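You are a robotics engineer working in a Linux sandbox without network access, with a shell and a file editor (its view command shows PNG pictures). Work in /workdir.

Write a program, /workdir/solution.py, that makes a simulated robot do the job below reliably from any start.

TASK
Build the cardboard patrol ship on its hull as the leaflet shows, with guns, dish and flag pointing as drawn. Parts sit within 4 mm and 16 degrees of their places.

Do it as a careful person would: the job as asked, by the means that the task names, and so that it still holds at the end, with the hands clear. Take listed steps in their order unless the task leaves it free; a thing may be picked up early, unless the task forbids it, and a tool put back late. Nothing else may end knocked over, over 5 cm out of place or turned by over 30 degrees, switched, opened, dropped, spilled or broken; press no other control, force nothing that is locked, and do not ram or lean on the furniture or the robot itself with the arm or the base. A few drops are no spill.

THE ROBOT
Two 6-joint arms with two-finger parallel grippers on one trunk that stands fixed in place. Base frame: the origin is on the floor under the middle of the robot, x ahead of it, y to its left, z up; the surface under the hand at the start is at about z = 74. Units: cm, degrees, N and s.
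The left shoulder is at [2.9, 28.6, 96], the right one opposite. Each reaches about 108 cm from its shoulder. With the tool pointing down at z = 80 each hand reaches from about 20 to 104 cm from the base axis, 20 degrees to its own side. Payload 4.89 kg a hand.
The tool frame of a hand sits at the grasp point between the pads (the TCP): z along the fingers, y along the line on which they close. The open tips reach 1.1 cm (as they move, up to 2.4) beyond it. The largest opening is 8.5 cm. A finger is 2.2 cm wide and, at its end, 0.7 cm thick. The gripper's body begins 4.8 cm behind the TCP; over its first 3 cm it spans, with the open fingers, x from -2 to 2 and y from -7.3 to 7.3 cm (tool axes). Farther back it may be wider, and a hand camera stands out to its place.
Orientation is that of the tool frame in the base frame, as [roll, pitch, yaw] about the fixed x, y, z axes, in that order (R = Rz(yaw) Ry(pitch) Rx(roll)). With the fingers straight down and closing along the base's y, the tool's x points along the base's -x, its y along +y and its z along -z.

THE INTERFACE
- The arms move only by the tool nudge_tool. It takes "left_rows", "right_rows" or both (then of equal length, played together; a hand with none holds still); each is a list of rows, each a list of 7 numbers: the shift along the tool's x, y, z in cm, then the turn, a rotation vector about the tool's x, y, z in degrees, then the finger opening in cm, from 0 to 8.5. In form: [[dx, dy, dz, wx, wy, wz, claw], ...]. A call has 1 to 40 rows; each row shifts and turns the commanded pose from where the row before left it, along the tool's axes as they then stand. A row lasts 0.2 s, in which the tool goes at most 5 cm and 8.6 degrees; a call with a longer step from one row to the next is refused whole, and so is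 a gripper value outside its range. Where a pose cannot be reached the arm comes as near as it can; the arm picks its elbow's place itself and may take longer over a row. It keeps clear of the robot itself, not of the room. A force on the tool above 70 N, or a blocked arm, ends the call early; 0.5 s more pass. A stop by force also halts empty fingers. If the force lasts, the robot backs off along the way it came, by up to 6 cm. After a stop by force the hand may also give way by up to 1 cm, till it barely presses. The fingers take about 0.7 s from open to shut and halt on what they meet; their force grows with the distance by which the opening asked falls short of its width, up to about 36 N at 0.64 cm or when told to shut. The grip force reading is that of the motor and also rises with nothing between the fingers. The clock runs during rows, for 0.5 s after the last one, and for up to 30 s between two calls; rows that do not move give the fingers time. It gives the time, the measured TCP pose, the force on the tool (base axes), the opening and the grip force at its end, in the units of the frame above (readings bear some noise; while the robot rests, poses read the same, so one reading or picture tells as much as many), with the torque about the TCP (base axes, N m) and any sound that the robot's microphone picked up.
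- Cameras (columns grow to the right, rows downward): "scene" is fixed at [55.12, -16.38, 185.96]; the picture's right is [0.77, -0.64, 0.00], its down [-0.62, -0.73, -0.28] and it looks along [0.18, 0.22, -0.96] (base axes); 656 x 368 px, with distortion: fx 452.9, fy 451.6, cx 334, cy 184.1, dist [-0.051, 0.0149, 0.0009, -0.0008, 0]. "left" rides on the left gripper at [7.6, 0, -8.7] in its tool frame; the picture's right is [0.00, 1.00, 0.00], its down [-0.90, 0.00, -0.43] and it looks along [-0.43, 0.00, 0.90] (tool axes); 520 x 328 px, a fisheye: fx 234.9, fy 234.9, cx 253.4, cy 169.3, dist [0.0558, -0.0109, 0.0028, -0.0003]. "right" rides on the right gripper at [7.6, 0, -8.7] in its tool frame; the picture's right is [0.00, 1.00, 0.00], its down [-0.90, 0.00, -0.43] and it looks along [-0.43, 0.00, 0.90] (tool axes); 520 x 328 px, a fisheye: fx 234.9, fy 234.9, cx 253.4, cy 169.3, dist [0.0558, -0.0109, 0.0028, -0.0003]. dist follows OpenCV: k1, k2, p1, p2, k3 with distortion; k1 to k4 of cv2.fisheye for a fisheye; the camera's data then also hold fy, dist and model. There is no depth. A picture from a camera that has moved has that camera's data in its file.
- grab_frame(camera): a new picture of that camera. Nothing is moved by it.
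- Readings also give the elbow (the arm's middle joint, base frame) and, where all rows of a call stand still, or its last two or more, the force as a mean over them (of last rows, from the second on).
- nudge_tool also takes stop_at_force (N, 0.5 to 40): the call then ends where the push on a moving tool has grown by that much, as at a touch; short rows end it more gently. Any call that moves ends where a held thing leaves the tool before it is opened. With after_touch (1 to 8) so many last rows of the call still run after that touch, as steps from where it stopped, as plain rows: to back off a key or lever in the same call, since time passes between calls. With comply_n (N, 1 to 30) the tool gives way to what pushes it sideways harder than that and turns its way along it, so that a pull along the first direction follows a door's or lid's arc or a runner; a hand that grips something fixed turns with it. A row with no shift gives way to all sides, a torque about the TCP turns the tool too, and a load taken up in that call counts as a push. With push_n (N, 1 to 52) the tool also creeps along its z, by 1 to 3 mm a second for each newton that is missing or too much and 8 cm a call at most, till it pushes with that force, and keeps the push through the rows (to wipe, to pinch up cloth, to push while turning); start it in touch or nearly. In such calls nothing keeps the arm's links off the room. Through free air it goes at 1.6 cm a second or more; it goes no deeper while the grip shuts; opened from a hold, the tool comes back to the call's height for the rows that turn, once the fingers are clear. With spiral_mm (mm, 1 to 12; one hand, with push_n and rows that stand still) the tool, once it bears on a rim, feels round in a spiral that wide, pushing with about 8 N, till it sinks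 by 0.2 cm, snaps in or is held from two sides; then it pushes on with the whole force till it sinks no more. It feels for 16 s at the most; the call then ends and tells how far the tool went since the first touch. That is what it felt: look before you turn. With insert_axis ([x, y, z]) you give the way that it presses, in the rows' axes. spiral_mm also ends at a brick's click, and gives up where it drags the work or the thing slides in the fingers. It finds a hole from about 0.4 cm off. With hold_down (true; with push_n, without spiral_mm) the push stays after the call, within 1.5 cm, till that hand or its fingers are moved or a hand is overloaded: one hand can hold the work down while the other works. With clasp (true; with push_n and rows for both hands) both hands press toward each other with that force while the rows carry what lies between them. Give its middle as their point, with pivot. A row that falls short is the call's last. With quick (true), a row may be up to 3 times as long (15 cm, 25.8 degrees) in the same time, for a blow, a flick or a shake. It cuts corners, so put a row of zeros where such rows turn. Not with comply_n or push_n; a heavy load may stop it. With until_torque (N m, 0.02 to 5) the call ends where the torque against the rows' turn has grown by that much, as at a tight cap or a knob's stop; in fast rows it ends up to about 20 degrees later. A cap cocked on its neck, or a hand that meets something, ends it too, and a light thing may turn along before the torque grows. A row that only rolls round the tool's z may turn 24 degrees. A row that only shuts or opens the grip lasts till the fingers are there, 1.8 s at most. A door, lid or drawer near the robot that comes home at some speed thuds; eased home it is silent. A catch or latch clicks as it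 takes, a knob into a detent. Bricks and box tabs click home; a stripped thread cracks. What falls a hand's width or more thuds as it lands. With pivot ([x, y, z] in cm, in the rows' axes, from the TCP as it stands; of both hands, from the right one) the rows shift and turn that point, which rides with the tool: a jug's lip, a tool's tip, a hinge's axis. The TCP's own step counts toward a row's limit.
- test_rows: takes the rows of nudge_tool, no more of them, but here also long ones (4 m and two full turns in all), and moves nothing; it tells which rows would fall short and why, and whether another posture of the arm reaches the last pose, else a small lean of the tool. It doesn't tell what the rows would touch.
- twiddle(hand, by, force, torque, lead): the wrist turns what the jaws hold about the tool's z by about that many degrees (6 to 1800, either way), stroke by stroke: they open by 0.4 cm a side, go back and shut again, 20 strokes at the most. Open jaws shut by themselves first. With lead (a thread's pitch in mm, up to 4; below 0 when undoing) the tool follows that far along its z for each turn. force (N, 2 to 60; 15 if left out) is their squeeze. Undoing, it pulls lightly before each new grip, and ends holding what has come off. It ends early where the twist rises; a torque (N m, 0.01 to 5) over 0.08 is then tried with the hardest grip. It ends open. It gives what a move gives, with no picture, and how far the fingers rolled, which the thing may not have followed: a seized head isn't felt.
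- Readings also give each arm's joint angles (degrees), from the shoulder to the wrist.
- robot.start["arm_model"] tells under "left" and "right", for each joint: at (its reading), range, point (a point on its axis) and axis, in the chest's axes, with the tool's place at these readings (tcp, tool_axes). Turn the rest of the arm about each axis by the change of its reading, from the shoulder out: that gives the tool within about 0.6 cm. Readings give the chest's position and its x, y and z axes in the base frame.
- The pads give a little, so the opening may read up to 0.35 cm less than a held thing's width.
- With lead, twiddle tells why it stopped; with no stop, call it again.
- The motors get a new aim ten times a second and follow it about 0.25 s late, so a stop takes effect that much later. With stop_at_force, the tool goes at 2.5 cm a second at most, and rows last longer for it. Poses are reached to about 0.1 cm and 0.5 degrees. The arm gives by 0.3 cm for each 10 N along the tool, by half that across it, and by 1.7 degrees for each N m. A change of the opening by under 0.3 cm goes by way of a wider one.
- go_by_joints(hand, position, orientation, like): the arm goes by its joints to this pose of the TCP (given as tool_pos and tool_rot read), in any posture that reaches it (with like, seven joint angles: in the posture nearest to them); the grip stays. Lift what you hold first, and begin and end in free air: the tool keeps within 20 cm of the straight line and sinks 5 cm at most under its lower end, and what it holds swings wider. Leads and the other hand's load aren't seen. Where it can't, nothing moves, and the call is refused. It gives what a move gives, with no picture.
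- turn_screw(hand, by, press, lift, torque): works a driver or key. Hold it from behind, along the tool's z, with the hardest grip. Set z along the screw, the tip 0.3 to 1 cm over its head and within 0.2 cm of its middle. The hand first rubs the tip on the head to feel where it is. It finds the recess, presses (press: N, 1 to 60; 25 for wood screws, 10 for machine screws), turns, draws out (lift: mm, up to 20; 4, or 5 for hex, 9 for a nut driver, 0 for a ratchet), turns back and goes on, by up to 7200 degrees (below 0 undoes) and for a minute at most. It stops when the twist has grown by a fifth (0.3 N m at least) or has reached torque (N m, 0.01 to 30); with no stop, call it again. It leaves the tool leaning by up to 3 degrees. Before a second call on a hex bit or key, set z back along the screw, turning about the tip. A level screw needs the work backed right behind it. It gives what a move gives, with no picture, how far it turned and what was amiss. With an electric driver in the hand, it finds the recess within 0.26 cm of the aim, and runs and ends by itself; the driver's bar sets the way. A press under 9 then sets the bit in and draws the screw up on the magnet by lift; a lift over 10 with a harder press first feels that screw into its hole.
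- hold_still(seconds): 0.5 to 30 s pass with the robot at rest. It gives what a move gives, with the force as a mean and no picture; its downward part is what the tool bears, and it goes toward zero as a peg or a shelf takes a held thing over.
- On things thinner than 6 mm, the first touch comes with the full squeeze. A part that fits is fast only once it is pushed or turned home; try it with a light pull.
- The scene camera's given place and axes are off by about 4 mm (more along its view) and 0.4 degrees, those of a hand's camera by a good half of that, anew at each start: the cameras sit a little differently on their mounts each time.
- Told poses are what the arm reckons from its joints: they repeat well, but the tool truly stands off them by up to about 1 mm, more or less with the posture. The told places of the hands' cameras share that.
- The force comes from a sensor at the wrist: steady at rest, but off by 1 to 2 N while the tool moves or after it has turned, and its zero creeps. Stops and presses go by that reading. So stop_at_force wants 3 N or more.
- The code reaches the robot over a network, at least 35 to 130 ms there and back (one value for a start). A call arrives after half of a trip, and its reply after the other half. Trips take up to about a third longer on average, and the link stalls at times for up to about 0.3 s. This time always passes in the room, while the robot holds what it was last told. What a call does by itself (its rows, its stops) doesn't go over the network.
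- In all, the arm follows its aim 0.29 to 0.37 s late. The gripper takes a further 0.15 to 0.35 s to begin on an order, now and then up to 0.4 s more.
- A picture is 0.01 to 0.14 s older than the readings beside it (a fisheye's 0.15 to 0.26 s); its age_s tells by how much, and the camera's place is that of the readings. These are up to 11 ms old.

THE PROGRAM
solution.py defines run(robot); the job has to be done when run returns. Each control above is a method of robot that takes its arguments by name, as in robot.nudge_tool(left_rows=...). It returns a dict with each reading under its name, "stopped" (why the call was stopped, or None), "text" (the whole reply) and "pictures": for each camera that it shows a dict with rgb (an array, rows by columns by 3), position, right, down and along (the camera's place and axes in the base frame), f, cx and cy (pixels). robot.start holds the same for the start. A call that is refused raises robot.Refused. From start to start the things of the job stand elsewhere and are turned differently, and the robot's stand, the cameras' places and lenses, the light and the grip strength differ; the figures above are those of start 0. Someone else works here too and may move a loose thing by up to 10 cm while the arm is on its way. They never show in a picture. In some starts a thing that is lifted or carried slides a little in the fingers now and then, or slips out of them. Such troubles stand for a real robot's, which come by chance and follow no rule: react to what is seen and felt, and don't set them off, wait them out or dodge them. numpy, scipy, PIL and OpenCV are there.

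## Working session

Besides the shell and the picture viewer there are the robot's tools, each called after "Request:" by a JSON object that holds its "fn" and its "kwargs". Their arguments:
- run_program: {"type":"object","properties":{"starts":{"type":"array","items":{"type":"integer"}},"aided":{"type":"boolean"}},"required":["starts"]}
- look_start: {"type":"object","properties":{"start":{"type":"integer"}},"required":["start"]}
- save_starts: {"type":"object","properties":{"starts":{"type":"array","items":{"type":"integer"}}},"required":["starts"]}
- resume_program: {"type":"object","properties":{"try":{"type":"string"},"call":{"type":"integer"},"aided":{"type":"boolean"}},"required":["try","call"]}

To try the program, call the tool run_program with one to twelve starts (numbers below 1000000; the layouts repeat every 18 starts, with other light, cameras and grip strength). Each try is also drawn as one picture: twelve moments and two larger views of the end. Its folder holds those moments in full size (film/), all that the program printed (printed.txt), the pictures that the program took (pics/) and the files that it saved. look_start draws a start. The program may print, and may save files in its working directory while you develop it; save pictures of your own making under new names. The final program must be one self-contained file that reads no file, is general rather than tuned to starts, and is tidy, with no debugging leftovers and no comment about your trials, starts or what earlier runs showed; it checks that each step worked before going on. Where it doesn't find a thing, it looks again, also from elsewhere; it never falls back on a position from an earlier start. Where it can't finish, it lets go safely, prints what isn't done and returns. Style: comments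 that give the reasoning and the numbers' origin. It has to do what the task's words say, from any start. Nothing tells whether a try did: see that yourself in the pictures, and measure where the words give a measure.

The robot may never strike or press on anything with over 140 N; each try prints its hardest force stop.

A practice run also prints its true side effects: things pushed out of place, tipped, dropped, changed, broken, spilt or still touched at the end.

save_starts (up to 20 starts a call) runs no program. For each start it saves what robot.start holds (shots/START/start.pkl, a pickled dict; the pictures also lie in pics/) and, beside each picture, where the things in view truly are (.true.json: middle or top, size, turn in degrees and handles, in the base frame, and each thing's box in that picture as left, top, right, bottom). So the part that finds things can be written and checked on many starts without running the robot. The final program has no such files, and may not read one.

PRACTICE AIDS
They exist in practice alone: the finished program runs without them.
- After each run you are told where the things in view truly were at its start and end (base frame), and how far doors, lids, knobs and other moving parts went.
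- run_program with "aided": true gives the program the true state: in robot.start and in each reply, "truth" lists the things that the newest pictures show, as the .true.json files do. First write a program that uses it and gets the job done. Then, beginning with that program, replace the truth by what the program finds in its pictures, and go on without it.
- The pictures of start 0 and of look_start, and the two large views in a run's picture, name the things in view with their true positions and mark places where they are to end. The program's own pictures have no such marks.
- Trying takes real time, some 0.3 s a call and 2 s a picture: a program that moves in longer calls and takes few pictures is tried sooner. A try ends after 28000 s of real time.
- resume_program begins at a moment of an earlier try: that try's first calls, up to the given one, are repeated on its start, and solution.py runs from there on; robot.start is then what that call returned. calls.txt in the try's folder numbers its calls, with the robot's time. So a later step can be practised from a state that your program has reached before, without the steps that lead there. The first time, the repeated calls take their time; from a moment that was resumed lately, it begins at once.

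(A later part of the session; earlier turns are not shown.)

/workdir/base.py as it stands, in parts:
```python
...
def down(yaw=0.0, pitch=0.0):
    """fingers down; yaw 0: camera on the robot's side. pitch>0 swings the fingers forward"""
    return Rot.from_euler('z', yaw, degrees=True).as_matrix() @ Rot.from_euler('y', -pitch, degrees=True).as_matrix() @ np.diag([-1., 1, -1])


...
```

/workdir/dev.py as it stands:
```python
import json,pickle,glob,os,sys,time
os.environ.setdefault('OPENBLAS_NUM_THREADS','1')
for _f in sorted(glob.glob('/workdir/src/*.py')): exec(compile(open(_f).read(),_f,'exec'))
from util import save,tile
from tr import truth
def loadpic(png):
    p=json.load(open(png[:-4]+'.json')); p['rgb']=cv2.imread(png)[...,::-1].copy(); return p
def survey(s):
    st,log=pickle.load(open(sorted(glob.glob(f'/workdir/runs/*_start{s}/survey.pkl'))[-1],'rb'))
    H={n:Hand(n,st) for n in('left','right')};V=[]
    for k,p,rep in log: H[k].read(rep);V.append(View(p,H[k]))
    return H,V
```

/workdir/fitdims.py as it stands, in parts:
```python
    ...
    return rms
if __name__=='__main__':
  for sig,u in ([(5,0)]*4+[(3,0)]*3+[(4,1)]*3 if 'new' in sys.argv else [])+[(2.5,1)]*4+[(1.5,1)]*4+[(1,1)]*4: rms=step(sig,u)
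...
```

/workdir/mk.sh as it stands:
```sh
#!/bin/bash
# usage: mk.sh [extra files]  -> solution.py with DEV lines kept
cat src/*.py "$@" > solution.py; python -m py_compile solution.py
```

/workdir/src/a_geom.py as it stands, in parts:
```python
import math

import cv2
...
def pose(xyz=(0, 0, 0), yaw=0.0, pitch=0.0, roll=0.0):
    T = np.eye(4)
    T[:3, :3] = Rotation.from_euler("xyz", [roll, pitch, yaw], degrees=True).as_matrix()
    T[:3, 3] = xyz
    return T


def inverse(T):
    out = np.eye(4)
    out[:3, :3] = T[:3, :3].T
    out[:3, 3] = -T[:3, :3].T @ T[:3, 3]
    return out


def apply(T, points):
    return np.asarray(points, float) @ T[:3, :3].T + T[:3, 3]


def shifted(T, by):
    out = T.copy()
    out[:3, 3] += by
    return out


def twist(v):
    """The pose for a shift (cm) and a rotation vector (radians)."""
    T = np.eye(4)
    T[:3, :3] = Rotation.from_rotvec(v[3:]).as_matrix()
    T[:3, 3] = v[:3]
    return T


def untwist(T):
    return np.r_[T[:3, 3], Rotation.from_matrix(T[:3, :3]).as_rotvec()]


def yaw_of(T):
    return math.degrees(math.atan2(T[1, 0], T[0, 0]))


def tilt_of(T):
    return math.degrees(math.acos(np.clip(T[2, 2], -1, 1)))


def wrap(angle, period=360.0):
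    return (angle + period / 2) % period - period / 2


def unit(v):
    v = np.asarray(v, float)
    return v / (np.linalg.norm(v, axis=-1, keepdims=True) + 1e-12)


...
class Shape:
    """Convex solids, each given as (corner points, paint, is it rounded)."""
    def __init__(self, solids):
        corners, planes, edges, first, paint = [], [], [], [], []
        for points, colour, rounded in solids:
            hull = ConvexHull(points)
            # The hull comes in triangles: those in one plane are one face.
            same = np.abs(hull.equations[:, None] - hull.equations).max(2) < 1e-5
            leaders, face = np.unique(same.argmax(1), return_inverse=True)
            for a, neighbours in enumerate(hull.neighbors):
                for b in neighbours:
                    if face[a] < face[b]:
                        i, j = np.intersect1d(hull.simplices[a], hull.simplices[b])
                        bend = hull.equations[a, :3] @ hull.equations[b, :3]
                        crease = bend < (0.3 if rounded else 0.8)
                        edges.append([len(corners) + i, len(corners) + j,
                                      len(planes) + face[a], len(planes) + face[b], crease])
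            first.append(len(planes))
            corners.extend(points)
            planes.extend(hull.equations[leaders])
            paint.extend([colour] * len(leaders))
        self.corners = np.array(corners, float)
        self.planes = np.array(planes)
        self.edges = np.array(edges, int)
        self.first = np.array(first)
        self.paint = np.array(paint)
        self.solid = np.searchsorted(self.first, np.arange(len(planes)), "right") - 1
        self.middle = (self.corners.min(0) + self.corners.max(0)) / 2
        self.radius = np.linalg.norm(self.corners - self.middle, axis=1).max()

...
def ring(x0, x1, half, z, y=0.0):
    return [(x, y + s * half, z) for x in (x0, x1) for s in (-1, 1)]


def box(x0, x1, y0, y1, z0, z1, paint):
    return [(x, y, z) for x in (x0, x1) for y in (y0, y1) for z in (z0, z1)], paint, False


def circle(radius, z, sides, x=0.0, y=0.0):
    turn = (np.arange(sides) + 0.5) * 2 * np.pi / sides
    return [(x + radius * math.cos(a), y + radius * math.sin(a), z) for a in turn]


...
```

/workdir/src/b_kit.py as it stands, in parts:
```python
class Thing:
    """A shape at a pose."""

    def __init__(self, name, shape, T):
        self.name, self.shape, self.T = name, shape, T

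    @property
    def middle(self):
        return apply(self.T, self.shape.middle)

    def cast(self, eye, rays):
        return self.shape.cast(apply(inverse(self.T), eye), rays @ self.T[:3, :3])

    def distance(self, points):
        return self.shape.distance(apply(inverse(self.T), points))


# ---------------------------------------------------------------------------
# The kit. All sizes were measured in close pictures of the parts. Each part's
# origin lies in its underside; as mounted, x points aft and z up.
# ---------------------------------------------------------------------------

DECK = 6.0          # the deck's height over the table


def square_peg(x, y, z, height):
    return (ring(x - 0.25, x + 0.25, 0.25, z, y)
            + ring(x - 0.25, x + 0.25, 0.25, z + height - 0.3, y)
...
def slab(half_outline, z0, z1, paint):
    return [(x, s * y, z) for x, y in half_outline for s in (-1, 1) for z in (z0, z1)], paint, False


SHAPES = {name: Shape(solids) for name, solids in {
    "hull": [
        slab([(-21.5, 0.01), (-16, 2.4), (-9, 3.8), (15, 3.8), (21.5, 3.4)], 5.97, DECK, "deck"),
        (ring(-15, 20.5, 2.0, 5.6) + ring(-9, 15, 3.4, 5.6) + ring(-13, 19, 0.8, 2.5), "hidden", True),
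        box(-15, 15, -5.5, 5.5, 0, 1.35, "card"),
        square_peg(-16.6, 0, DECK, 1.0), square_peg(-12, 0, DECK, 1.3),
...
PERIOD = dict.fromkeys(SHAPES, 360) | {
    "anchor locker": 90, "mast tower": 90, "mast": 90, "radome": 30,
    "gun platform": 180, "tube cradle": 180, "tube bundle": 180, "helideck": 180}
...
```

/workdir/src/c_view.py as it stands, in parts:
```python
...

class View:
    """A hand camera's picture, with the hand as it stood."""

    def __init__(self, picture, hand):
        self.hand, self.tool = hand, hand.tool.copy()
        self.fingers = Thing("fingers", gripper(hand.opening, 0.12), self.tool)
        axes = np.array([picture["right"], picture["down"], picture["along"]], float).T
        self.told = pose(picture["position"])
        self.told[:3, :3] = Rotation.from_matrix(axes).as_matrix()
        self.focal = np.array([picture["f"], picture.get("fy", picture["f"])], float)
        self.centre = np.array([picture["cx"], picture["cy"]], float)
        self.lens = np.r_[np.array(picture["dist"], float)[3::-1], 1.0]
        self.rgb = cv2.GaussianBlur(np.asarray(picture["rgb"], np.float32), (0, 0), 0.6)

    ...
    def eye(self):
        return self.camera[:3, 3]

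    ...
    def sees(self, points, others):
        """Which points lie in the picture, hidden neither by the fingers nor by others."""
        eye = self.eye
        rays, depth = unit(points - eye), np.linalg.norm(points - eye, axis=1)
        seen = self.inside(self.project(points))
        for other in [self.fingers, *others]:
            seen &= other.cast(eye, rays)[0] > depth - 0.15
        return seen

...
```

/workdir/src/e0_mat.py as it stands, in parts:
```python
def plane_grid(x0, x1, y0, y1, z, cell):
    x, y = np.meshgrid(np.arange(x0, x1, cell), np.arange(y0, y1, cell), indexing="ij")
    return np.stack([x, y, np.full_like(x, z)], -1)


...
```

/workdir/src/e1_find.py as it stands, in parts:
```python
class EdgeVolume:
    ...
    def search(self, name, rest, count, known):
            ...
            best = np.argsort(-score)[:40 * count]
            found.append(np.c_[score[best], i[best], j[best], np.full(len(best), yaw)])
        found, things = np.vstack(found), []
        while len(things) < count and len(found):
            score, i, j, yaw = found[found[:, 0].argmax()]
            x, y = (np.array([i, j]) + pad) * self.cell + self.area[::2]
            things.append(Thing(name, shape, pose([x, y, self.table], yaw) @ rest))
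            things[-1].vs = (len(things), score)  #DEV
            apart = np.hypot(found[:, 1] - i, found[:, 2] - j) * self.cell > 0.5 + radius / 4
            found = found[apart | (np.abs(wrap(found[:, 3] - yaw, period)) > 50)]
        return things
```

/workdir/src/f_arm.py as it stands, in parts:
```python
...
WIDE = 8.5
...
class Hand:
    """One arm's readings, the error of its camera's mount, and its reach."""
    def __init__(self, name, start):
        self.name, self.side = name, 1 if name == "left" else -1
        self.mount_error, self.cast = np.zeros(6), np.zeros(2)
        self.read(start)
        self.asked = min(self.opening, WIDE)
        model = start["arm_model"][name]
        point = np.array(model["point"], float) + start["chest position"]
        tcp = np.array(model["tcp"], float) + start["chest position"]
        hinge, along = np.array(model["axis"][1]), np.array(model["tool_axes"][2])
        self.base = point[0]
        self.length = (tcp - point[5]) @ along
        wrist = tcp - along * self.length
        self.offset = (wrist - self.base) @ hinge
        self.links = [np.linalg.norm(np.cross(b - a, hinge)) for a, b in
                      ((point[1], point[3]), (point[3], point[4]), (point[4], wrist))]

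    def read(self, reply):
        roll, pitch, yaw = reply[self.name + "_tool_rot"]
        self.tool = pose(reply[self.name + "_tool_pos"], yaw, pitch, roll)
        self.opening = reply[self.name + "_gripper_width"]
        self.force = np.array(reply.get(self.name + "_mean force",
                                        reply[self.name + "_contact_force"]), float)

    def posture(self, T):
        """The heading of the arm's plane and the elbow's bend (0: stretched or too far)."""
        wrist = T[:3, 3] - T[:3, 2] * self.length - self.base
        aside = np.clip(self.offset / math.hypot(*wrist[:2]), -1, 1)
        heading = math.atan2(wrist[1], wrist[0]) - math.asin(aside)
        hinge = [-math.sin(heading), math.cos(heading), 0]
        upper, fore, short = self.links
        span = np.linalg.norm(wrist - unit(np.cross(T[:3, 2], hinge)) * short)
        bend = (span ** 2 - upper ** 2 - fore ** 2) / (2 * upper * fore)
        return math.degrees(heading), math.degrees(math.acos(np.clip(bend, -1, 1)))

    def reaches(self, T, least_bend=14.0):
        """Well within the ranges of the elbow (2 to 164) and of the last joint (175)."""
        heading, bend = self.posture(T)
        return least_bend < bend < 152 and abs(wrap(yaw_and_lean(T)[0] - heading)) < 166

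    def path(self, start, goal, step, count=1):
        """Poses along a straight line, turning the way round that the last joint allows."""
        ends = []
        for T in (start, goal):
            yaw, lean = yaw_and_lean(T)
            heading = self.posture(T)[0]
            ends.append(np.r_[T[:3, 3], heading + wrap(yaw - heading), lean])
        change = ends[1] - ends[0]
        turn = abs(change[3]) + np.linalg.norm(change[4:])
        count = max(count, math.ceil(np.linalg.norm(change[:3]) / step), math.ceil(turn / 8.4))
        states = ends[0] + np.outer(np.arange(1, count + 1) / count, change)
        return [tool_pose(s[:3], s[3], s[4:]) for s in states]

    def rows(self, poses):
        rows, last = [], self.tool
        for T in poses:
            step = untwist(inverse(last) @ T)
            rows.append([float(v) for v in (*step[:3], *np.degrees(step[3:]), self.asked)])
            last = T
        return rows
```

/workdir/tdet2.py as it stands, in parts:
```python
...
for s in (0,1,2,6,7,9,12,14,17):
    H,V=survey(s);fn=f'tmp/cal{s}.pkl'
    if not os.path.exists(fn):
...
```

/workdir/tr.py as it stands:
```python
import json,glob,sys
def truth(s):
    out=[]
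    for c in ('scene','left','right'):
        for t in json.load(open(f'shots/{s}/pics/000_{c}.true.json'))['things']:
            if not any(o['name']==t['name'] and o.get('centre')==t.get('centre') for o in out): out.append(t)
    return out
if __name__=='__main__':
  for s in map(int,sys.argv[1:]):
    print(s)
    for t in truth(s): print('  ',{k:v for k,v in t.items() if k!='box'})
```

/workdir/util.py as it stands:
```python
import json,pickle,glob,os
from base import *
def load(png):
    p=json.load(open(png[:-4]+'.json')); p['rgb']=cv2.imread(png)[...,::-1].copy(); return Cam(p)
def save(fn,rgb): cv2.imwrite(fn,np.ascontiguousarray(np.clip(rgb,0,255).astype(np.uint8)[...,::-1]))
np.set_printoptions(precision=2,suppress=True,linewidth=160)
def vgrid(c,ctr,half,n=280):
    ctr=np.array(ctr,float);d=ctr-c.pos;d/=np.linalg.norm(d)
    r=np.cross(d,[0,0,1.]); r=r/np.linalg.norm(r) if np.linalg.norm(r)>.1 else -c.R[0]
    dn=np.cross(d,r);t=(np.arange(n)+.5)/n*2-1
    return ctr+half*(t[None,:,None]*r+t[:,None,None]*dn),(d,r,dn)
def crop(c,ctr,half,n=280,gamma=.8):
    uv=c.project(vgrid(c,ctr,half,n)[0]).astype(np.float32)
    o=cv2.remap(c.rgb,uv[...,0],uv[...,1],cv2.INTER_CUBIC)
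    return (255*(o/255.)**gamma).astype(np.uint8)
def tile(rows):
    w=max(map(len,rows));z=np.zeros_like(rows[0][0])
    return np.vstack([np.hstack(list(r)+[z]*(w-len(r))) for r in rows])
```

```bash
cd /workdir; head -24 runs/008_start16/printed.txt
```

```text
s [58.75, 15.12, 109.09] [-179.9, 0.1, 180.0] 8.52
go [59.96, 5.91, 94.97] [179.8, 0.1, -150.0] 8.52
[0, 0, 0, 0, 0, 0] [59.99, 5.95, 94.98] [180.0, 0.1, -150.0] 8.52
[0, 0, 0, 0, 0, 0] [60.0, 5.95, 94.98] [180.0, 0.1, -150.1] 8.52
[0.03, 0, 0, 0, 0, 0] [60.0, 5.95, 94.98] [180.0, 0.1, -150.0] 8.52
[0.03, 0, 0, 0, 0, 0] [59.99, 5.94, 94.98] [180.0, 0.1, -150.1] 8.52
[0.03, 0, 0, 0, 0, 0] [59.88, 5.9, 94.97] [180.0, 0.1, -150.0] 8.52
[0.03, 0, 0, 0, 0, 0] [59.89, 5.9, 94.98] [180.0, 0.1, -150.0] 8.52
[0.03, 0, 0, 0, 0, 0] [59.89, 5.9, 94.98] [180.0, 0.1, -150.0] 8.52
[0.03, 0, 0, 0, 0, 0] [59.89, 5.9, 94.98] [180.0, 0.1, -150.0] 8.52
[0.03, 0, 0, 0, 0, 0] [59.79, 5.9, 94.97] [180.0, 0.1, -150.0] 8.52
[0.03, 0, 0, 0, 0, 0] [59.79, 5.9, 94.98] [180.0, 0.1, -150.0] 8.52
[0.03, 0, 0, 0, 0, 0] [59.79, 5.9, 94.98] [180.0, 0.1, -150.0] 8.52
[0.03, 0, 0, 0, 0, 0] [59.7, 5.85, 94.95] [180.0, 0.1, -150.0] 8.52
[0, 0, 0.03, 0, 0, 0] [59.7, 5.85, 94.96] [180.0, 0.1, -150.0] 8.52
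[0, 0, 0.03, 0, 0, 0] [59.7, 5.85, 94.96] [180.0, 0.1, -150.0] 8.52
[0, 0, 0.03, 0, 0, 0] [59.7, 5.85, 94.96] [180.0, 0.1, -150.0] 8.52
[0, 0, 0.03, 0, 0, 0] [59.71, 5.87, 94.86] [180.0, 0.1, -150.0] 8.52
[0, 0, 0.03, 0, 0, 0] [59.71, 5.87, 94.87] [180.0, 0.1, -150.0] 8.52
[0, 0, 0.03, 0, 0, 0] [59.71, 5.87, 94.87] [180.0, 0.1, -150.0] 8.52
[0, 0, 0, 0.15, 0, 0] [59.71, 5.87, 94.87] [180.0, 0.1, -150.0] 8.52
[0, 0, 0, 0.15, 0, 0] [59.71, 5.87, 94.87] [180.0, 0.1, -150.0] 8.52
[0, 0, 0, 0.15, 0, 0] [59.71, 5.86, 94.78] [-179.5, 0.0, -150.0] 8.52
[0, 0, 0, 0.15, 0, 0] [59.7, 5.86, 94.78] [-179.6, 0.0, -150.0] 8.52
```

```bash
cd /workdir
python - <<'E'
s=open('src/a_geom.py').read()
s=s.replace("import math\n","import functools\nimport itertools\nimport math\nfrom collections import namedtuple\n")
s=s.replace('''    T = np.eye(4)
    T[:3, :3] = Rotation.from_euler("xyz", [roll, pitch, yaw], degrees=True).as_matrix()
    T[:3, 3] = xyz
    return T
''','''    T = twist([*xyz, 0, 0, math.radians(yaw)])
    if pitch or roll:
        T = T @ twist([0, 0, 0, 0, math.radians(pitch), 0]) @ twist([0, 0, 0, math.radians(roll), 0, 0])
    return T
''')
s=s.replace("Rotation.from_rotvec(v[3:]).as_matrix()","cv2.Rodrigues(np.array(v[3:], float))[0]")
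s=s.replace('''def yaw_of(T):''','''def apart(A, B):
    """The distance (cm) and the angle (degrees) between two poses."""
    step = untwist(inverse(A) @ B)
    return np.linalg.norm(step[:3]), math.degrees(np.linalg.norm(step[3:]))


def yaw_of(T):''')
s=s.replace('''        corners, planes, edges, first, paint = [], [], [], [], []
''','''        self.solids = solids
        corners, planes, edges, first, paint = [], [], [], [], []
''')
s=s.replace('''    def cast(self, eye, rays):
        """Distance along''','''    @functools.cached_property
    def rim(self):
        """Points along all edges, closer together than a fingertip is thick."""
        spacing = max(0.4, self.radius / 50)
        return np.vstack([np.linspace(a, b, int(np.linalg.norm(a - b) / spacing) + 2)
                          for a, b in self.corners[self.edges[:, :2]]])

    def cast(self, eye, rays):
        """Distance along''')
s+='''
    @property
    def corners(self):
        return apply(self.T, self.shape.corners)

    def at(self, T):
        return Thing(self.name, self.shape, T)

    def gap(self, others, enough):
        """The free distance to the nearest of others, told only up to enough."""
        if not others:
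            return enough
        rough = self.distance([other.middle for other in others])
        for other, distance in zip(others, rough):
            if distance - other.shape.radius < enough > 0:
                corners = other.distance(self.corners).min()
                # No edge of a part or of the hand is long enough to dip 6 cm under its ends.
                if corners < enough + 6:
                    enough = min(enough, corners, self.distance(apply(other.T, other.shape.rim)).min())
        return enough
'''
open('src/a_geom.py','w').write(s)

s=open('src/e1_find.py').read()
s=s.replace("apart = np.hypot","away = np.hypot").replace("found[apart |","found[away |")
open('src/e1_find.py','w').write(s)

s=open('src/b_kit.py').read()
i=s.index("# ---------------------------------------------------------------------------\n# The gripper")
s=s[:i].rstrip()+'''

# The leaflet's steps 2 to 12, in their order: the part, what it goes on, where in the
# frame of that, and how deep its peg or slot is. Only the hangar's guns point aft.
Step = namedtuple("Step", "name parent seat depth")
LEAFLET = [
    Step("anchor locker", "hull", pose([-16.6, 0, DECK]), 1.0),
    Step("gun platform", "hull", pose([-12, 0, DECK]), 1.3),
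    Step("deckhouse", "hull", pose([-3.1, 0, DECK]), 1.3),
    Step("tube cradle", "hull", pose([6, 0, DECK]), 1.0),
    Step("tube bundle", "tube cradle", pose([-1.5, 0, 1.0]), 0.5),
    Step("tube bundle", "tube cradle", pose([1.5, 0, 1.0]), 0.5),
    Step("helideck", "hull", pose([17.8, 0, DECK]), 0.8),
    Step("hangar", "hull", pose([12, 0, DECK]), 1.3),
    Step("bridge", "deckhouse", pose([2, 0, 2.4]), 1.3),
    Step("small gun", "deckhouse", pose([-3.6, 1.7, 2.4]), 1.0),
    Step("small gun", "deckhouse", pose([-3.6, -1.7, 2.4]), 1.0),
    Step("small gun", "hangar", pose([0.6, 1.7, 2.6], 180), 1.0),
    Step("small gun", "hangar", pose([0.6, -1.7, 2.6], 180), 1.0),
    Step("radome", "bridge", pose([-1.5, 0, 2.6]), 1.0),
    Step("main gun", "gun platform", pose([0, 0, 2.2]), 1.0),
    Step("mast tower", "bridge", pose([1.7, 0, 2.6]), 1.3),
    Step("mast platform", "mast tower", pose([-0.9, 0, 4.0]), 2.2),
    Step("radar dish", "mast platform", pose([-1.5, 0, 1.0]), 1.0),
    Step("mast", "mast platform", pose([0.9, 0, 1.0]), 1.2),
    Step("red flag", "mast", pose([0, 0, 3.2]), 1.0),
]

# Pairs of faces that the pads can pinch: the line of closing, the width, and points
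# 0.2 cm apart that cover the faces, laid in the plane midway between them.
Pinch = namedtuple("Pinch", "axis width face")


def pinches(x0, x1, half, height, axes, turns=(0,)):
    low, high = np.array([x0, -half, 0]), np.array([x1, half, height])
    found = []
    for k, turn in itertools.product(map("xyz".index, axes), turns):
        ticks = [np.linspace(a + 0.1, b - 0.1, round((b - a) / 0.2)) for a, b in zip(low, high)]
        ticks[k] = [(low[k] + high[k]) / 2]
        face = apply(pose(yaw=turn), list(itertools.product(*ticks)))
        found.append(Pinch(pose(yaw=turn)[:3, k], high[k] - low[k], face))
    return found


PINCHES = {
    "anchor locker": pinches(-0.9, 0.9, 0.9, 1.5, "xyz"),
    "gun platform": pinches(-1.7, 1.7, 1.47, 2.2, "y"),
    "deckhouse": pinches(-4.9, 5.3, 2.9, 2.4, "yz"),
    "tube cradle": pinches(-2.7, 2.7, 2.9, 1.5, "xyz"),
    "tube bundle": pinches(-0.7, 0.7, 2.5, 1.4, "xyz"),
    "helideck": pinches(-3.5, 3.5, 2.9, 1.2, "xyz"),
    "hangar": pinches(-1.6, 2, 2.9, 2.6, "yz"),
    "bridge": pinches(-2.2, 3.1, 2.3, 2.6, "yz") + pinches(-3.1, 3.1, 1.15, 2.6, "x"),
    "small gun": pinches(-0.7, 0.7, 0.7, 1.5, "yz"),
    "main gun": pinches(-0.6, 0.6, 1.25, 1.2, "y", (0, 45, -45)) + pinches(-0.6, 0.6, 0.6, 1.9, "z"),
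    "radome": pinches(-0.5, 0.5, 0.9, 1.4, "y", range(0, 180, 15)),
    "mast tower": pinches(-1.17, 1.17, 1.17, 4.0, "xy"),
    "mast platform": pinches(-2.5, 2.5, 1.5, 1.0, "xyz"),
    "radar dish": pinches(-0.65, 0.65, 0.7, 2.6, "y") + pinches(-0.83, 0.65, 0.7, 2.6, "x"),
    "mast": pinches(-0.7, 0.7, 0.7, 3.2, "xy"),
    "red flag": pinches(-0.65, 0.65, 0.65, 1.5, "xy"),
}


# ---------------------------------------------------------------------------
# The hand, in its tool frame: the robot's description, and one hand seen by the other
# ---------------------------------------------------------------------------

PAD = 1.1           # half a finger's width


def tip_reach(opening):
    """How far the tips stand beyond the TCP: they swing on 5.75 cm links, from 1.1 to 2.4."""
    return math.sqrt(5.75 ** 2 - (opening / 2 - 0.57) ** 2) - 3.3


def finger_solids(opening):
    tip, solids = tip_reach(opening), []
    # Sections of a finger: half its width, then (outward from its pad, back from its tip).
    sections = [(PAD, [(0, 0), (0.75, 0), (1.35, 0.6), (1.35, 3.8), (0, 3.8)]),
                (1.4, [(0.3, 3.7), (1.4, 3.6), (3.1, 4.7), (3.1, 5.6), (0.3, 5.0)])]
    for side in (-1, 1):
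        for half, section in sections:
            solids.append([(x, side * (opening / 2 + out), tip - back)
                           for out, back in section for x in (-half, half)])
        links = [(opening / 2 + 0.2, tip - 4.4), (opening / 2 + 3.1, tip - 5.0),
                 (6.6 + opening / 12, -6.8 - opening / 10), (0.7, -8.0), (3.5, -9.0)]
        solids.append([(x, side * y, z) for y, z in links for x in (-2, 2)])
    solids.append(ring(-2, 2, 1.5, -4.8) + ring(-2, 2, 4.2, -8.5) + ring(-2, 2, 3.8, -10.5))
    return [np.array(solid) for solid in solids]


@functools.cache
def finger_cover(opening):
    """What the fingers hide in a picture, with 0.1 cm to spare for their blurred rims."""
    return Shape([(s + 0.1 * np.sign(s - s.mean(0)), "dark", False) for s in finger_solids(opening)])


@functools.cache
def hand_bulk(opening):
    """The fingers, the round body up to the wrist, the camera, and the plug across from it."""
    return Shape([*[(s, "dark", False) for s in finger_solids(opening)],
                  (circle(4.1, -10, 8) + circle(5.0, -29, 8), "dark", True),
                  box(3.5, 10.5, -2.8, 2.8, -13, -7.8, "dark"), box(-6, -3, -2.2, 2.2, -12.5, -8, "dark")])
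'''
open('src/b_kit.py','w').write(s)

s=open('src/c_view.py').read()
s=s.replace('''class View:''','''def camera_pose(picture):
    axes = np.array([picture["right"], picture["down"], picture["along"]], float).T
    return twist([*picture["position"], *Rotation.from_matrix(axes).as_rotvec()])


class View:''')
a=s.index("        self.hand, self.tool");b=s.index("        self.focal")
s=s[:a]+'''        self.hand, self.told = hand, camera_pose(picture)
        self.covers = [Thing("fingers", finger_cover(round(hand.opening, 1)), hand.tool)]
'''+s[b:]
s=s.replace("[self.fingers, *others]","[*self.covers, *others]")
open('src/c_view.py','w').write(s)

s=open('src/f_arm.py').read()
s=s.replace('''        self.asked = min(self.opening, WIDE)
''','''        self.aim, self.asked = self.tool, min(self.opening, WIDE)
        self.load = None        # the part in the fingers, posed in the tool frame
        if name in start.get("pictures", ()):  #DEV
            self.mount = inverse(self.tool) @ camera_pose(start["pictures"][name])  #DEV
        #FINAL self.mount = inverse(self.tool) @ camera_pose(start["pictures"][name])
''')
a=s.index("    def posture");b=s.index("    def path")
s=s[:a]+'''    def posture(self, T):
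        """The heading of the arm's plane, the elbow's bend (0: stretched or too far), the
        last joint's angle, and the two joints at the forearm's end."""
        wrist = T[:3, 3] - T[:3, 2] * self.length - self.base
        aside = max(-1.0, min(1.0, self.offset / math.hypot(*wrist[:2])))
        heading = math.atan2(wrist[1], wrist[0]) - math.asin(aside)
        hinge = np.array([-math.sin(heading), math.cos(heading), 0])
        upper, fore, short = self.links
        link = unit(np.cross(T[:3, 2], hinge))
        joint = wrist - link * short
        end = joint - hinge * self.offset
        bend = (end @ end - upper ** 2 - fore ** 2) / (2 * upper * fore)
        return (math.degrees(heading), math.degrees(math.acos(max(-1.0, min(1.0, bend)))),
                math.degrees(math.atan2(-link @ T[:3, 1], -link @ T[:3, 0])), self.base + [joint, end])

    def reaches(self, T, least_bend=14.0):
        """Well within the ranges of the elbow (2 to 164) and of the last joint (175)."""
        _, bend, roll, _ = self.posture(T)
        return least_bend < bend < 152 and abs(roll) < 165

    def drawn_in(self, T):
        """The pose, drawn toward the arm's foot if it lies beyond the stretched arm."""
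        while self.posture(T)[1] < 12:
            T = shifted(T, 0.5 * unit((self.base - T[:3, 3]) * [1, 1, 0]))
        return T

'''+s[b:]
s=s.replace('''            heading = self.posture(T)[0]
            ends.append(np.r_[T[:3, 3], heading + wrap(yaw - heading), lean])''','''            heading, _, roll, _ = self.posture(T)
            ends.append(np.r_[T[:3, 3], heading + roll + wrap(yaw - heading - roll), lean])''')
s=s.replace("rows, last = [], self.tool","rows, last = [], self.aim")
open('src/f_arm.py','w').write(s)
E
grep -n "class Kin" -A45 base.py | head -70; python - <<'E'
import pickle,numpy as np
st=pickle.load(open('/workdir/shots/0/start.pkl','rb'));print(st['arm_model']['left']);print(st['pictures'].keys(),{k:v for k,v in st['pictures']['left'].items() if k!='rgb'})
E
```

```text
108:class Kin:
109-    """closed-form IK of the arm (elbow up, wrist as at the start)"""
110-    def __init__(s, robot_start, name):
111-        m = robot_start['arm_model'][name]
112-        s.m = m
113-        org = np.array(robot_start['chest position'], float)
114-        s.pt = np.array(m['point'], float) + org
115-        s.ax = np.array(m['axis'], float)
116-        s.tcp = np.array(m['tcp'], float) + org
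117-        s.R0 = np.array(m['tool_axes'], float).T
118-        s.at = np.array(m['at'], float)
119-        s.lim = np.array(m['range'], float)
120-        n = s.ax[1]
121-        flat = lambda v: v - n * (v @ n)
122-        s.base = s.pt[0]
123-        s.upper = np.linalg.norm(flat(s.pt[3] - s.pt[1]))
124-        s.fore = np.linalg.norm(flat(s.pt[4] - s.pt[3]))
125-        s.wrist = np.linalg.norm(flat(s.pt[5] - s.pt[4]) + 0) 
126-        z = s.R0[:, 2]
127-        s.hand = (s.tcp - s.pt[5]) @ z
128-        W = s.tcp - z * s.hand
129-        s.side = (W - s.base) @ n
130-        s.wrist = np.linalg.norm(flat(W - s.pt[4]))
131-        s.zero = None
132-        s.zero = s.raw(s.tcp, s.R0)
133-
134-    def fk(s, q):
135-        p, R = s.tcp.copy(), s.R0.copy()
136-        for i in range(6, -1, -1):
137-            if i == 2: continue
138-            T = Rot.from_rotvec(s.ax[i] / np.linalg.norm(s.ax[i]) * math.radians(q[i] - s.at[i])).as_matrix()
139-            p = s.pt[i] + T @ (p - s.pt[i]); R = T @ R
140-        return p, R
141-
142-    def raw(s, p, R):
143-        z = R[:, 2]
144-        W = p - z * s.hand - s.base
145-        r = math.hypot(W[0], W[1])
146-        if r <= abs(s.side): return None
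147-        az = math.atan2(W[1], W[0]) - math.asin(s.side / r)
148-        out = np.array([math.cos(az), math.sin(az), 0]); n = np.array([-out[1], out[0], 0])
149-        a5 = np.cross(z, n); a5 /= np.linalg.norm(a5)
150-        J = W - a5 * s.wrist
151-        x, h = J @ out, J[2]
152-        c = (x * x + h * h - s.upper ** 2 - s.fore ** 2) / (2 * s.upper * s.fore)
153-        if abs(c) > 1: return None
{'at': [12.98, 3.6, 0.0, 91.85, 95.44, 89.95, 12.95], 'range': [[-170.0, 170.0], [-95.0, 112.0], [0.0, 0.0], [2.0, 164.0], [-66.0, 273.0], [-170.0, 170.0], [-175.0, 175.0]], 'point': [[6.0, 42.0, 0.0], [2.9, 28.55, 0.0], [2.9, 28.55, 0.0], [8.45, 40.72, 42.42], [46.47, 31.95, 38.69], [43.62, 19.57, 38.69], [53.36, 17.32, 28.69]], 'axis': [[0.0, 0.0, -1.0], [0.2247, 0.9744, 0.0], [0.0, 0.0, 0.0], [0.2247, 0.9744, 0.0], [-0.2247, -0.9744, 0.0], [0.9744, -0.2247, -0.0003], [0.0005, 0.0008, 1.0]], 'slides': [False, False, False, False, False, False, False], 'tcp': [53.35, 17.31, 14.48], 'tool_axes': [[-1.0, 0.0006, 0.0005], [0.0006, 1.0, -0.0008], [-0.0005, -0.0008, -1.0]]}
dict_keys(['scene', 'right', 'left']) {'position': array([ 45.72,  17.21, 119.35]), 'right': array([ 8.0e-04,  1.0e+00, -1.1e-03]), 'down': array([ 9.023e-01, -3.000e-04,  4.311e-01]), 'along': array([ 0.4311, -0.0013, -0.9023]), 'f': 234.9, 'cx': 253.4, 'cy': 169.3, 'fy': 234.9, 'dist': array([ 0.0558, -0.0109,  0.0028, -0.0003]), 'model': 'fisheye', 'age_s': 0.202}
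```

```bash
cd /workdir; cat > src/g_bench.py <<'E'


# ---------------------------------------------------------------------------
# What stands on the table, and ways through it
# ---------------------------------------------------------------------------

# The hull's sides are rounded; for keeping clear, its deck's outline is drawn down.
HULL_BULK = Shape([slab(DECK_OUTLINE, 2.0, DECK, "deck"), *SHAPES["hull"].solids[2:]])

# In the mat's frame: the A3 leaflet stands on the far edge and leans back by 30 degrees
# to the wall. The leaflets of the next places begin some 14 cm beside the mat.
ROOM = [Shape([(ring(16.5, 33, 21.3, 0, y) + ring(29.5, 33, 21.3, 26, y), "white", False)])
        for y in (-71, 0, 71)]
WALL = 33.0


class Bench:
    def __init__(self):
        self.table = 74.0       # as the task gives it; measured anew at the hull
        self.mat = self.ship = None
        self.loose = []
        self.mounted = []       # posed in the hull's frame

    def on_ship(self):
        return [part.at(self.ship.T @ part.T) for part in self.mounted]

    def rebuild_ship(self):
        """The hull and all that sits on it are followed in the pictures as one shape."""
        self.ship.shape = Shape(SHAPES["hull"].solids + [
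            (apply(part.T, points), paint, rounded)
            for part in self.mounted for points, paint, rounded in part.shape.solids])

    def things(self):
        return [self.ship, *self.loose]

    def obstacles(self, but=None):
        found = [Thing("leaflet", shape, self.mat) for shape in ROOM if self.mat is not None]
        if self.ship:
            found += [Thing("hull", HULL_BULK, self.ship.T), *self.on_ship()]
        return found + [part for part in self.loose if part is not but]

    def clearance(self, hand, T, opening, obstacles, enough, load=None):
        """How far the hand at T, its load and the forearm's end keep off everything."""
        body = Thing("hand", hand_bulk(round(opening, 1)), T)
        joints, radius = hand.posture(T)[3], 6.0
        upper = body.corners[body.shape.corners[:, 2] < -1]
        enough = min(enough, joints[:, 2].min() - radius - self.table, upper[:, 2].min() - self.table)
        if self.mat is not None:
            far = apply(inverse(self.mat), np.vstack([upper, joints + [radius, 0, 0]]))[:, 0].max()
            enough = min(enough, WALL - far)
        if joints[:, 2].min() < self.table + 30:
            enough = min([enough] + [o.distance(joints).min() - radius for o in obstacles
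                                     if o.corners[:, 2].max() + radius + enough > joints[:, 2].min()])
        enough = body.gap(obstacles, enough)
        return load.at(T @ load.T).gap(obstacles, enough) if load else enough

    def route(self, hand, goal):
        """Up, across and down, no higher than is needed to clear everything by 1.5 cm."""
        start, obstacles = hand.aim, self.obstacles()
        hanging = hand_bulk(round(hand.opening, 1)).corners
        hanging = np.vstack([hanging, hand.load.corners]) if hand.load else hanging
        hang = max(-(hanging @ T[2, :3]).min() for T in (start, goal))
        # The tallest loose part is 6.2 cm, and any of them may have been moved.
        lowest = max(start[2, 3], goal[2, 3], self.table + 7.5 + hang)
        for height in lowest + np.arange(0, 36, 2.0):
            a, b = (hand.drawn_in(shifted(T, [0, 0, height - T[2, 3]])) for T in (start, goal))
            if all(self.clearance(hand, T, opening, obstacles, 1.5, hand.load) >= 1.5
                   for opening in {round(hand.opening, 1), round(max(hand.opening, hand.asked), 1)}
                   for T in [a, *hand.path(a, b, 2.5)]):
                break
        # The tool rests for a row at each corner, or it would cut it.
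        legs = [(start, a, 3.0), (a, b, 4.8), (b, goal, 3.0)]
        return [T for p, q, step in legs if max(apart(p, q)) > 0.01
                for T in hand.path(p, q, step) + [q]] or [goal]


# ---------------------------------------------------------------------------
# Choosing a grip
# ---------------------------------------------------------------------------

Grip = namedtuple("Grip", "cost T width")       # T: the tool in the part's frame
Take = namedtuple("Take", "cost hand grip swing opening")
Plan = namedtuple("Plan", "cost take goal opening")


def upward(T):
    """Which way is up, in the frame of a part that lies at T."""
    return (0.0, 0.0, 1.0) if tilt_of(T) < 3 else tuple(T[2, :3].round(2))


@functools.cache
def grips(name, up, up_after, rim, most_lean):
    """The ways to pinch a part, best first. The tips stay off what it lies on, both now
    and where it goes; there, a rim that high may stand round it."""
    shape, found = SHAPES[name], []
    part, ups = Thing(name, shape, np.eye(4)), unit([up, up_after])
    floors = (shape.corners @ ups.T).min(0) + [0, rim]
    for axis, width, face in PINCHES[name]:
        if np.abs(ups @ axis).max() > 0.35:
            continue
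        middle = face.mean(0)
        # Poses are good to 0.15 cm: the tips keep 0.25 cm up, and more beside a tall part.
        lowest = floors + np.clip(0.22 * ((face @ ups.T).max(0) - floors), 0.25, 0.55)
        lowest += np.abs(ups @ axis) * (width / 2 + 1.2)
        body = hand_bulk(round(width + 0.5, 1))
        for lean in range(-most_lean, most_lean + 1, 10):
            z = twist([0, 0, 0, *axis * math.radians(lean)])[:3, :3] @ unit(axis * (axis @ ups[0]) - ups[0])
            x = np.cross(axis, z)
            leans = np.degrees(np.arccos(np.clip(-ups @ z, -1, 1)))
            if leans.max() > most_lean + 3:
                continue
            u, v = (face - middle) @ x, (face - middle) @ z
            for aside, back in itertools.product((0, 0.4, -0.4, 0.75, -0.75, 1.4, -1.4, 2.2, -2.2), (0, 1)):
                room = ups @ (middle + aside * x) - PAD * np.abs(ups @ x) - lowest
                depth = min((room / (-ups @ z)).min(), v.max() + 0.3) - back
                held = (np.abs(u - aside) < PAD) & (v < depth) & (v > depth - 3.7)
                area = 0.04 * held.sum()
                if area < 0.5:
                    continue
                T = pose(middle + aside * x + (depth - tip_reach(width)) * z)
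                T[:3, :3] = np.c_[x, axis, z]
                if Thing("hand", body, T).gap([part], 0.2) > 0.17:
                    off = math.hypot(u[held].mean(), v[held].mean()) + 0.3 * abs(aside) + back
                    cost = 1 / min(area, 2.5) + 0.8 * off + ((leans / 25) ** 2).sum()
                    found += [Grip(cost, T, width), Grip(cost, T @ pose(yaw=180), width)]
    return sorted(found, key=lambda grip: grip.cost)


def swung(part, swing):
    """The part's pose once the shutting fingers have swung it round by so many degrees."""
    middle = pose(apply(part.T, PINCHES[part.name][0].face.mean(0)))
    return middle @ pose(yaw=swing) @ inverse(middle) @ part.T


def access(bench, hand, T, width, obstacles, spares):
    """(cost, opening) for coming down to T with open fingers or leaving it, or None."""
    # More than 32 cm over on the other side, an arm would crowd the other one.
    if T[1, 3] * hand.side < -32 or not all(hand.reaches(shifted(T, [0, 0, up])) for up in (0, 6)):
        return None
    best = None
    for rank, spare in enumerate(spares):
        opening = min(width + spare, WIDE)
        gap = wanted = min(0.6, spares[0] / 2 - 0.1)
        for rise in (0, 1.5, 3.5, 6, 9):
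            if gap > 0.15:
                gap = bench.clearance(hand, shifted(T, [0, 0, rise]), opening, obstacles, gap)
        cost = 4 * (wanted - gap) + 0.1 * rank
        if gap > 0.15 and (best is None or cost < best[0]):
            best = cost, opening
        if gap == wanted or gap < -0.4:
            break
    return best


def takes(bench, hands, part, up_after, rim, most_lean, swings=(0,)):
    """Yields the grips that a hand can take where the part lies, likely good ones first.

    Where the arm can only just get there, the fingers may come askew by swing: the light
    part then turns into line as they shut.
    """
    obstacles, options = bench.obstacles(but=part) + [part], []
    for swing, hand in itertools.product(swings, hands):
        lying = swung(part, swing)
        extra = (swing / 15) ** 2 + max(0, -part.T[1, 3] * hand.side) / 40
        options += [(grip.cost + extra, hand, grip, swing, lying)
                    for grip in grips(part.name, upward(part.T), up_after, rim, most_lean)]
    for cost, hand, grip, swing, lying in sorted(options, key=lambda option: option[0]):
        spares = (3.0, 2.2) if swing else (1.6, 1.0, 0.7)
        way = access(bench, hand, lying @ grip.T, grip.width, obstacles, spares)
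        yield cost, way and Take(cost + way[0], hand, grip, swing, way[1])


def plan_leaving(bench, part, take, goal):
    hand, T = take.hand, goal @ take.grip.T
    way = access(bench, hand, T, take.grip.width, bench.obstacles(but=part) + [part.at(goal)], (1.0, 0.6))
    if way:
        rolls = [hand.posture(P)[2] for P in (hand.aim, part.T @ take.grip.T, T)]
        effort = np.abs(np.diff(rolls)).sum() / 900 + max(0, -goal[1, 3] * hand.side) / 40
        return Plan(take.cost + way[0] + effort, take, goal, way[1])


def plan_mounting(bench, hands, part, seat):
    """The best way to bring the part straight to its seat, or None."""
    if tilt_of(part.T) > 8:
        return None
    best, rim = None, 0.5 if part.name == "tube bundle" else 0.0
    for bound, take in takes(bench, hands, part, upward(seat), rim, 20):
        if bound > (best.cost if best else 5.0):
            break
        for turn in range(0, 360, PERIOD[part.name]) if take else ():
            plan = plan_leaving(bench, part, take, seat @ pose(yaw=turn))
            if plan and (best is None or plan.cost < best.cost):
                best = plan
    return best


def free_spots(bench, hands, part):
    """Open places on or just before the mat that both hands reach with ease, near ones first."""
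    spots = apply(bench.mat, plane_grid(-26, 11, -32, 33, 0, 2.0).reshape(-1, 3))
    spots[:, 2] = bench.table
    room = np.min([o.distance(spots + [0, 0, z]) for o in bench.obstacles(but=part) for z in (0.5, 3)], 0)
    far = np.max([np.linalg.norm((spots - hand.base)[:, :2], axis=1) for hand in hands], 0)
    room -= part.shape.radius
    cost = np.linalg.norm(spots - part.middle, axis=1) + 8 * np.maximum(4 - room, 0)
    cost += 3 * np.maximum(far - 86, 0) + 3 * np.maximum(np.abs(spots[:, 1]) - 22, 0)
    chosen = []
    for k in np.argsort(cost):
        if room[k] > 1 and len(chosen) < 6 and all(np.linalg.norm(spots[k] - s) > 7 for s in chosen):
            chosen.append(spots[k])
    return chosen


def plan_setting_down(bench, part, take, spots, rest, is_good):
    """A way to leave the taken part on the table, lying as rest does, where is_good says so."""
    for spot in spots:
        goals = [pose(spot, yaw) @ rest for yaw in range(0, 360, 30)]
        plans = filter(None, (plan_leaving(bench, part, take, goal) for goal in goals))
        for plan in sorted(plans, key=lambda plan: plan.cost)[:5]:
            if is_good(plan.goal):
                return plan


def plan_relay(bench, hands, part, seat):
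    """A way to set the part down where it can be taken better, or None."""
    def can_mount(goal):
        was, part.T = part.T, goal
        plan = plan_mounting(bench, hands, part, seat)
        part.T = was
        return plan is not None

    spots = free_spots(bench, hands, part)
    found = takes(bench, hands, part, upward(seat), 0.0, 60, (0, 15, -15, 30, -30))
    found = list(itertools.islice((take for _, take in found if take), 8))
    for take in sorted(found, key=lambda take: take.cost):
        plan = plan_setting_down(bench, part, take, spots, np.eye(4), can_mount)
        if plan:
            return plan
E
python - <<'E'
s=open('/workdir/src/b_kit.py').read()
s=s.replace('slab([(-21.5, 0.01), (-16, 2.4), (-9, 3.8), (15, 3.8), (21.5, 3.4)], 5.97','slab(DECK_OUTLINE, 5.97')
s=s.replace("the deck's height over the table\n","the deck's height over the table\nDECK_OUTLINE = [(-21.5, 0.01), (-16, 2.4), (-9, 3.8), (15, 3.8), (21.5, 3.4)]\n")
open('/workdir/src/b_kit.py','w').write(s)
E
cat > tplan.py <<'E'
from dev import *
def truebench(s):
    st=pickle.load(open(f'shots/{s}/start.pkl','rb'));hands=[Hand(n,st) for n in('left','right')];b=Bench()
    for t in truth(s):
        n=t['name'].replace('model ','')
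        if n not in SHAPES: continue
        T=pose(t['centre'][:2]+[74],t['yaw'])@pose(-SHAPES[n].middle*[1,1,0]);th=Thing(n,SHAPES[n],T)
        if n=='hull': b.ship=th
        else: b.loose.append(th)
    try: x,y=pickle.load(open(f'tmp/cal{s}.pkl','rb'))[:2]
    except: x,y=b.ship.T[:2,3]+[9.5,0]
    b.mat=pose([x,y,74]);return b,hands
if __name__=='__main__':
  for s in map(int,sys.argv[1:]):
    b,hands=truebench(s);out=[];t0=time.time()
    for st in LEAFLET:
        par=next((m.T for m in b.mounted if m.name==st.parent),np.eye(4));seat=b.ship.T@par@st.seat
        part=next((p for p in b.loose if p.name==st.name),None)
        if not part:
            part=Thing(st.name,SHAPES[st.name],b.ship.T);part.T=pose(free_spots(b,hands,part)[0],np.random.rand()*360);b.loose.append(part)
        t1=time.time();p=plan_mounting(b,hands,part,seat);o=st.name[-4:]+':'
        d=lambda p:'%s%d/%.1f'%(p.take.hand.name[0],180-tilt_of(p.take.grip.T)+.5,p.cost)+('s%d'%p.take.swing if p.take.swing else '') if p else 'NONE'
        if not p:
            p=plan_relay(b,hands,part,seat);o+='RELAY '+d(p)+'>'
            if p: part.T=p.goal;p=plan_mounting(b,hands,part,seat)
        o+=d(p)
        if time.time()-t1>2:o+='(%.0fs)'%(time.time()-t1)
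        if len(sys.argv)<4 or 'E' in o or '(' in o or p.cost>2.8:out.append(o)
        b.loose.remove(part);b.mounted.append(part.at(par@st.seat))
    print(s,*out,round(time.time()-t0))
E
python tplan.py 0 16
```

```text
Traceback (most recent call last):
  File "/workdir/tplan.py", line 21, in <module>
    t1=time.time();p=plan_mounting(b,hands,part,seat);o=st.name[-4:]+':'
                     ~~~~~~~~~~~~~^^^^^^^^^^^^^^^^^^^
  File "/workdir/src/g_bench.py", line 187, in plan_mounting
    for bound, take in takes(bench, hands, part, upward(seat), rim, 20):
                       ~~~~~^^^^^^^^^^^^^^^^^^^^^^^^^^^^^^^^^^^^^^^^^^^
  File "/workdir/src/g_bench.py", line 166, in takes
    for grip in grips(part.name, upward(part.T), up_after, rim, most_lean)]
                ~~~~~^^^^^^^^^^^^^^^^^^^^^^^^^^^^^^^^^^^^^^^^^^^^^^^^^^^^^
  File "/workdir/src/g_bench.py", line 122, in grips
    if Thing("hand", body, T).gap([part], 0.2) > 0.17:
       ^^^^^^^^^^^^^^^^^^^^^^^^^^
AttributeError: 'Thing' object has no attribute 'gap'
```

```bash
cd /workdir; python - <<'E'
a=open('src/a_geom.py').read();b=open('src/b_kit.py').read()
i=a.index("\n    @property\n    def corners");extra=a[i:];a=a[:i]
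j=b.index("\n\n# -------");thing=b[:j];b=b[j:]
open('src/a_geom.py','w').write(a+thing+extra);open('src/b_kit.py','w').write(b)
E
python tplan.py 0 16; python tplan.py 1 2 3 7 8 9 10 11 14 17
```

```text
0 cker:r0/1.3 form:l0/0.7 ouse:l0/1.9 adle:l0/0.8 ndle:RELAY r10/1.3>r0/1.6 ndle:l0/1.8 deck:r0/0.6 ngar:r0/0.8 idge:l0/0.8  gun:r0/1.3  gun:r0/1.5  gun:r0/1.3  gun:r0/1.3 dome:r0/1.3(8s)  gun:l0/1.0 ower:r0/0.7 form:l0/0.8 dish:r0/2.5 mast:l10/1.1 flag:r0/1.1 14
16 cker:l0/1.1 form:l0/0.7 ouse:l0/0.8 adle:l0/0.8 ndle:r0/1.7 ndle:r0/1.7 deck:r0/0.7 ngar:r0/0.8 idge:l0/0.7  gun:l0/1.4  gun:l0/1.6  gun:r0/1.3  gun:r0/1.7 dome:r0/1.2(8s)  gun:l0/1.0 ower:l0/0.8 form:r0/0.8 dish:r0/2.1 mast:r0/0.7 flag:r0/0.9 13
1 ndle:l0/3.3(2s) dome:l0/1.4(11s) 18
2 adle:RELAY l0/0.9>l0/0.9 ndle:l0/3.3 dome:r0/1.5(10s) 16
3 ndle:r0/3.0 dome:r0/1.3(6s) 12
7 dome:r0/1.2(7s) flag:r20/3.7 11
8 ngar:r20/4.4 dome:l0/1.4(16s) 20
9 ngar:l20/2.9 4
10 adle:l10/5.0 dome:r0/1.4(17s) 20
11 ndle:r10/4.7 dome:r20/3.0 7
14 dome:r0/1.3(6s) 10
17 ndle:l0/2.8 dome:r0/1.2(7s) 13
```

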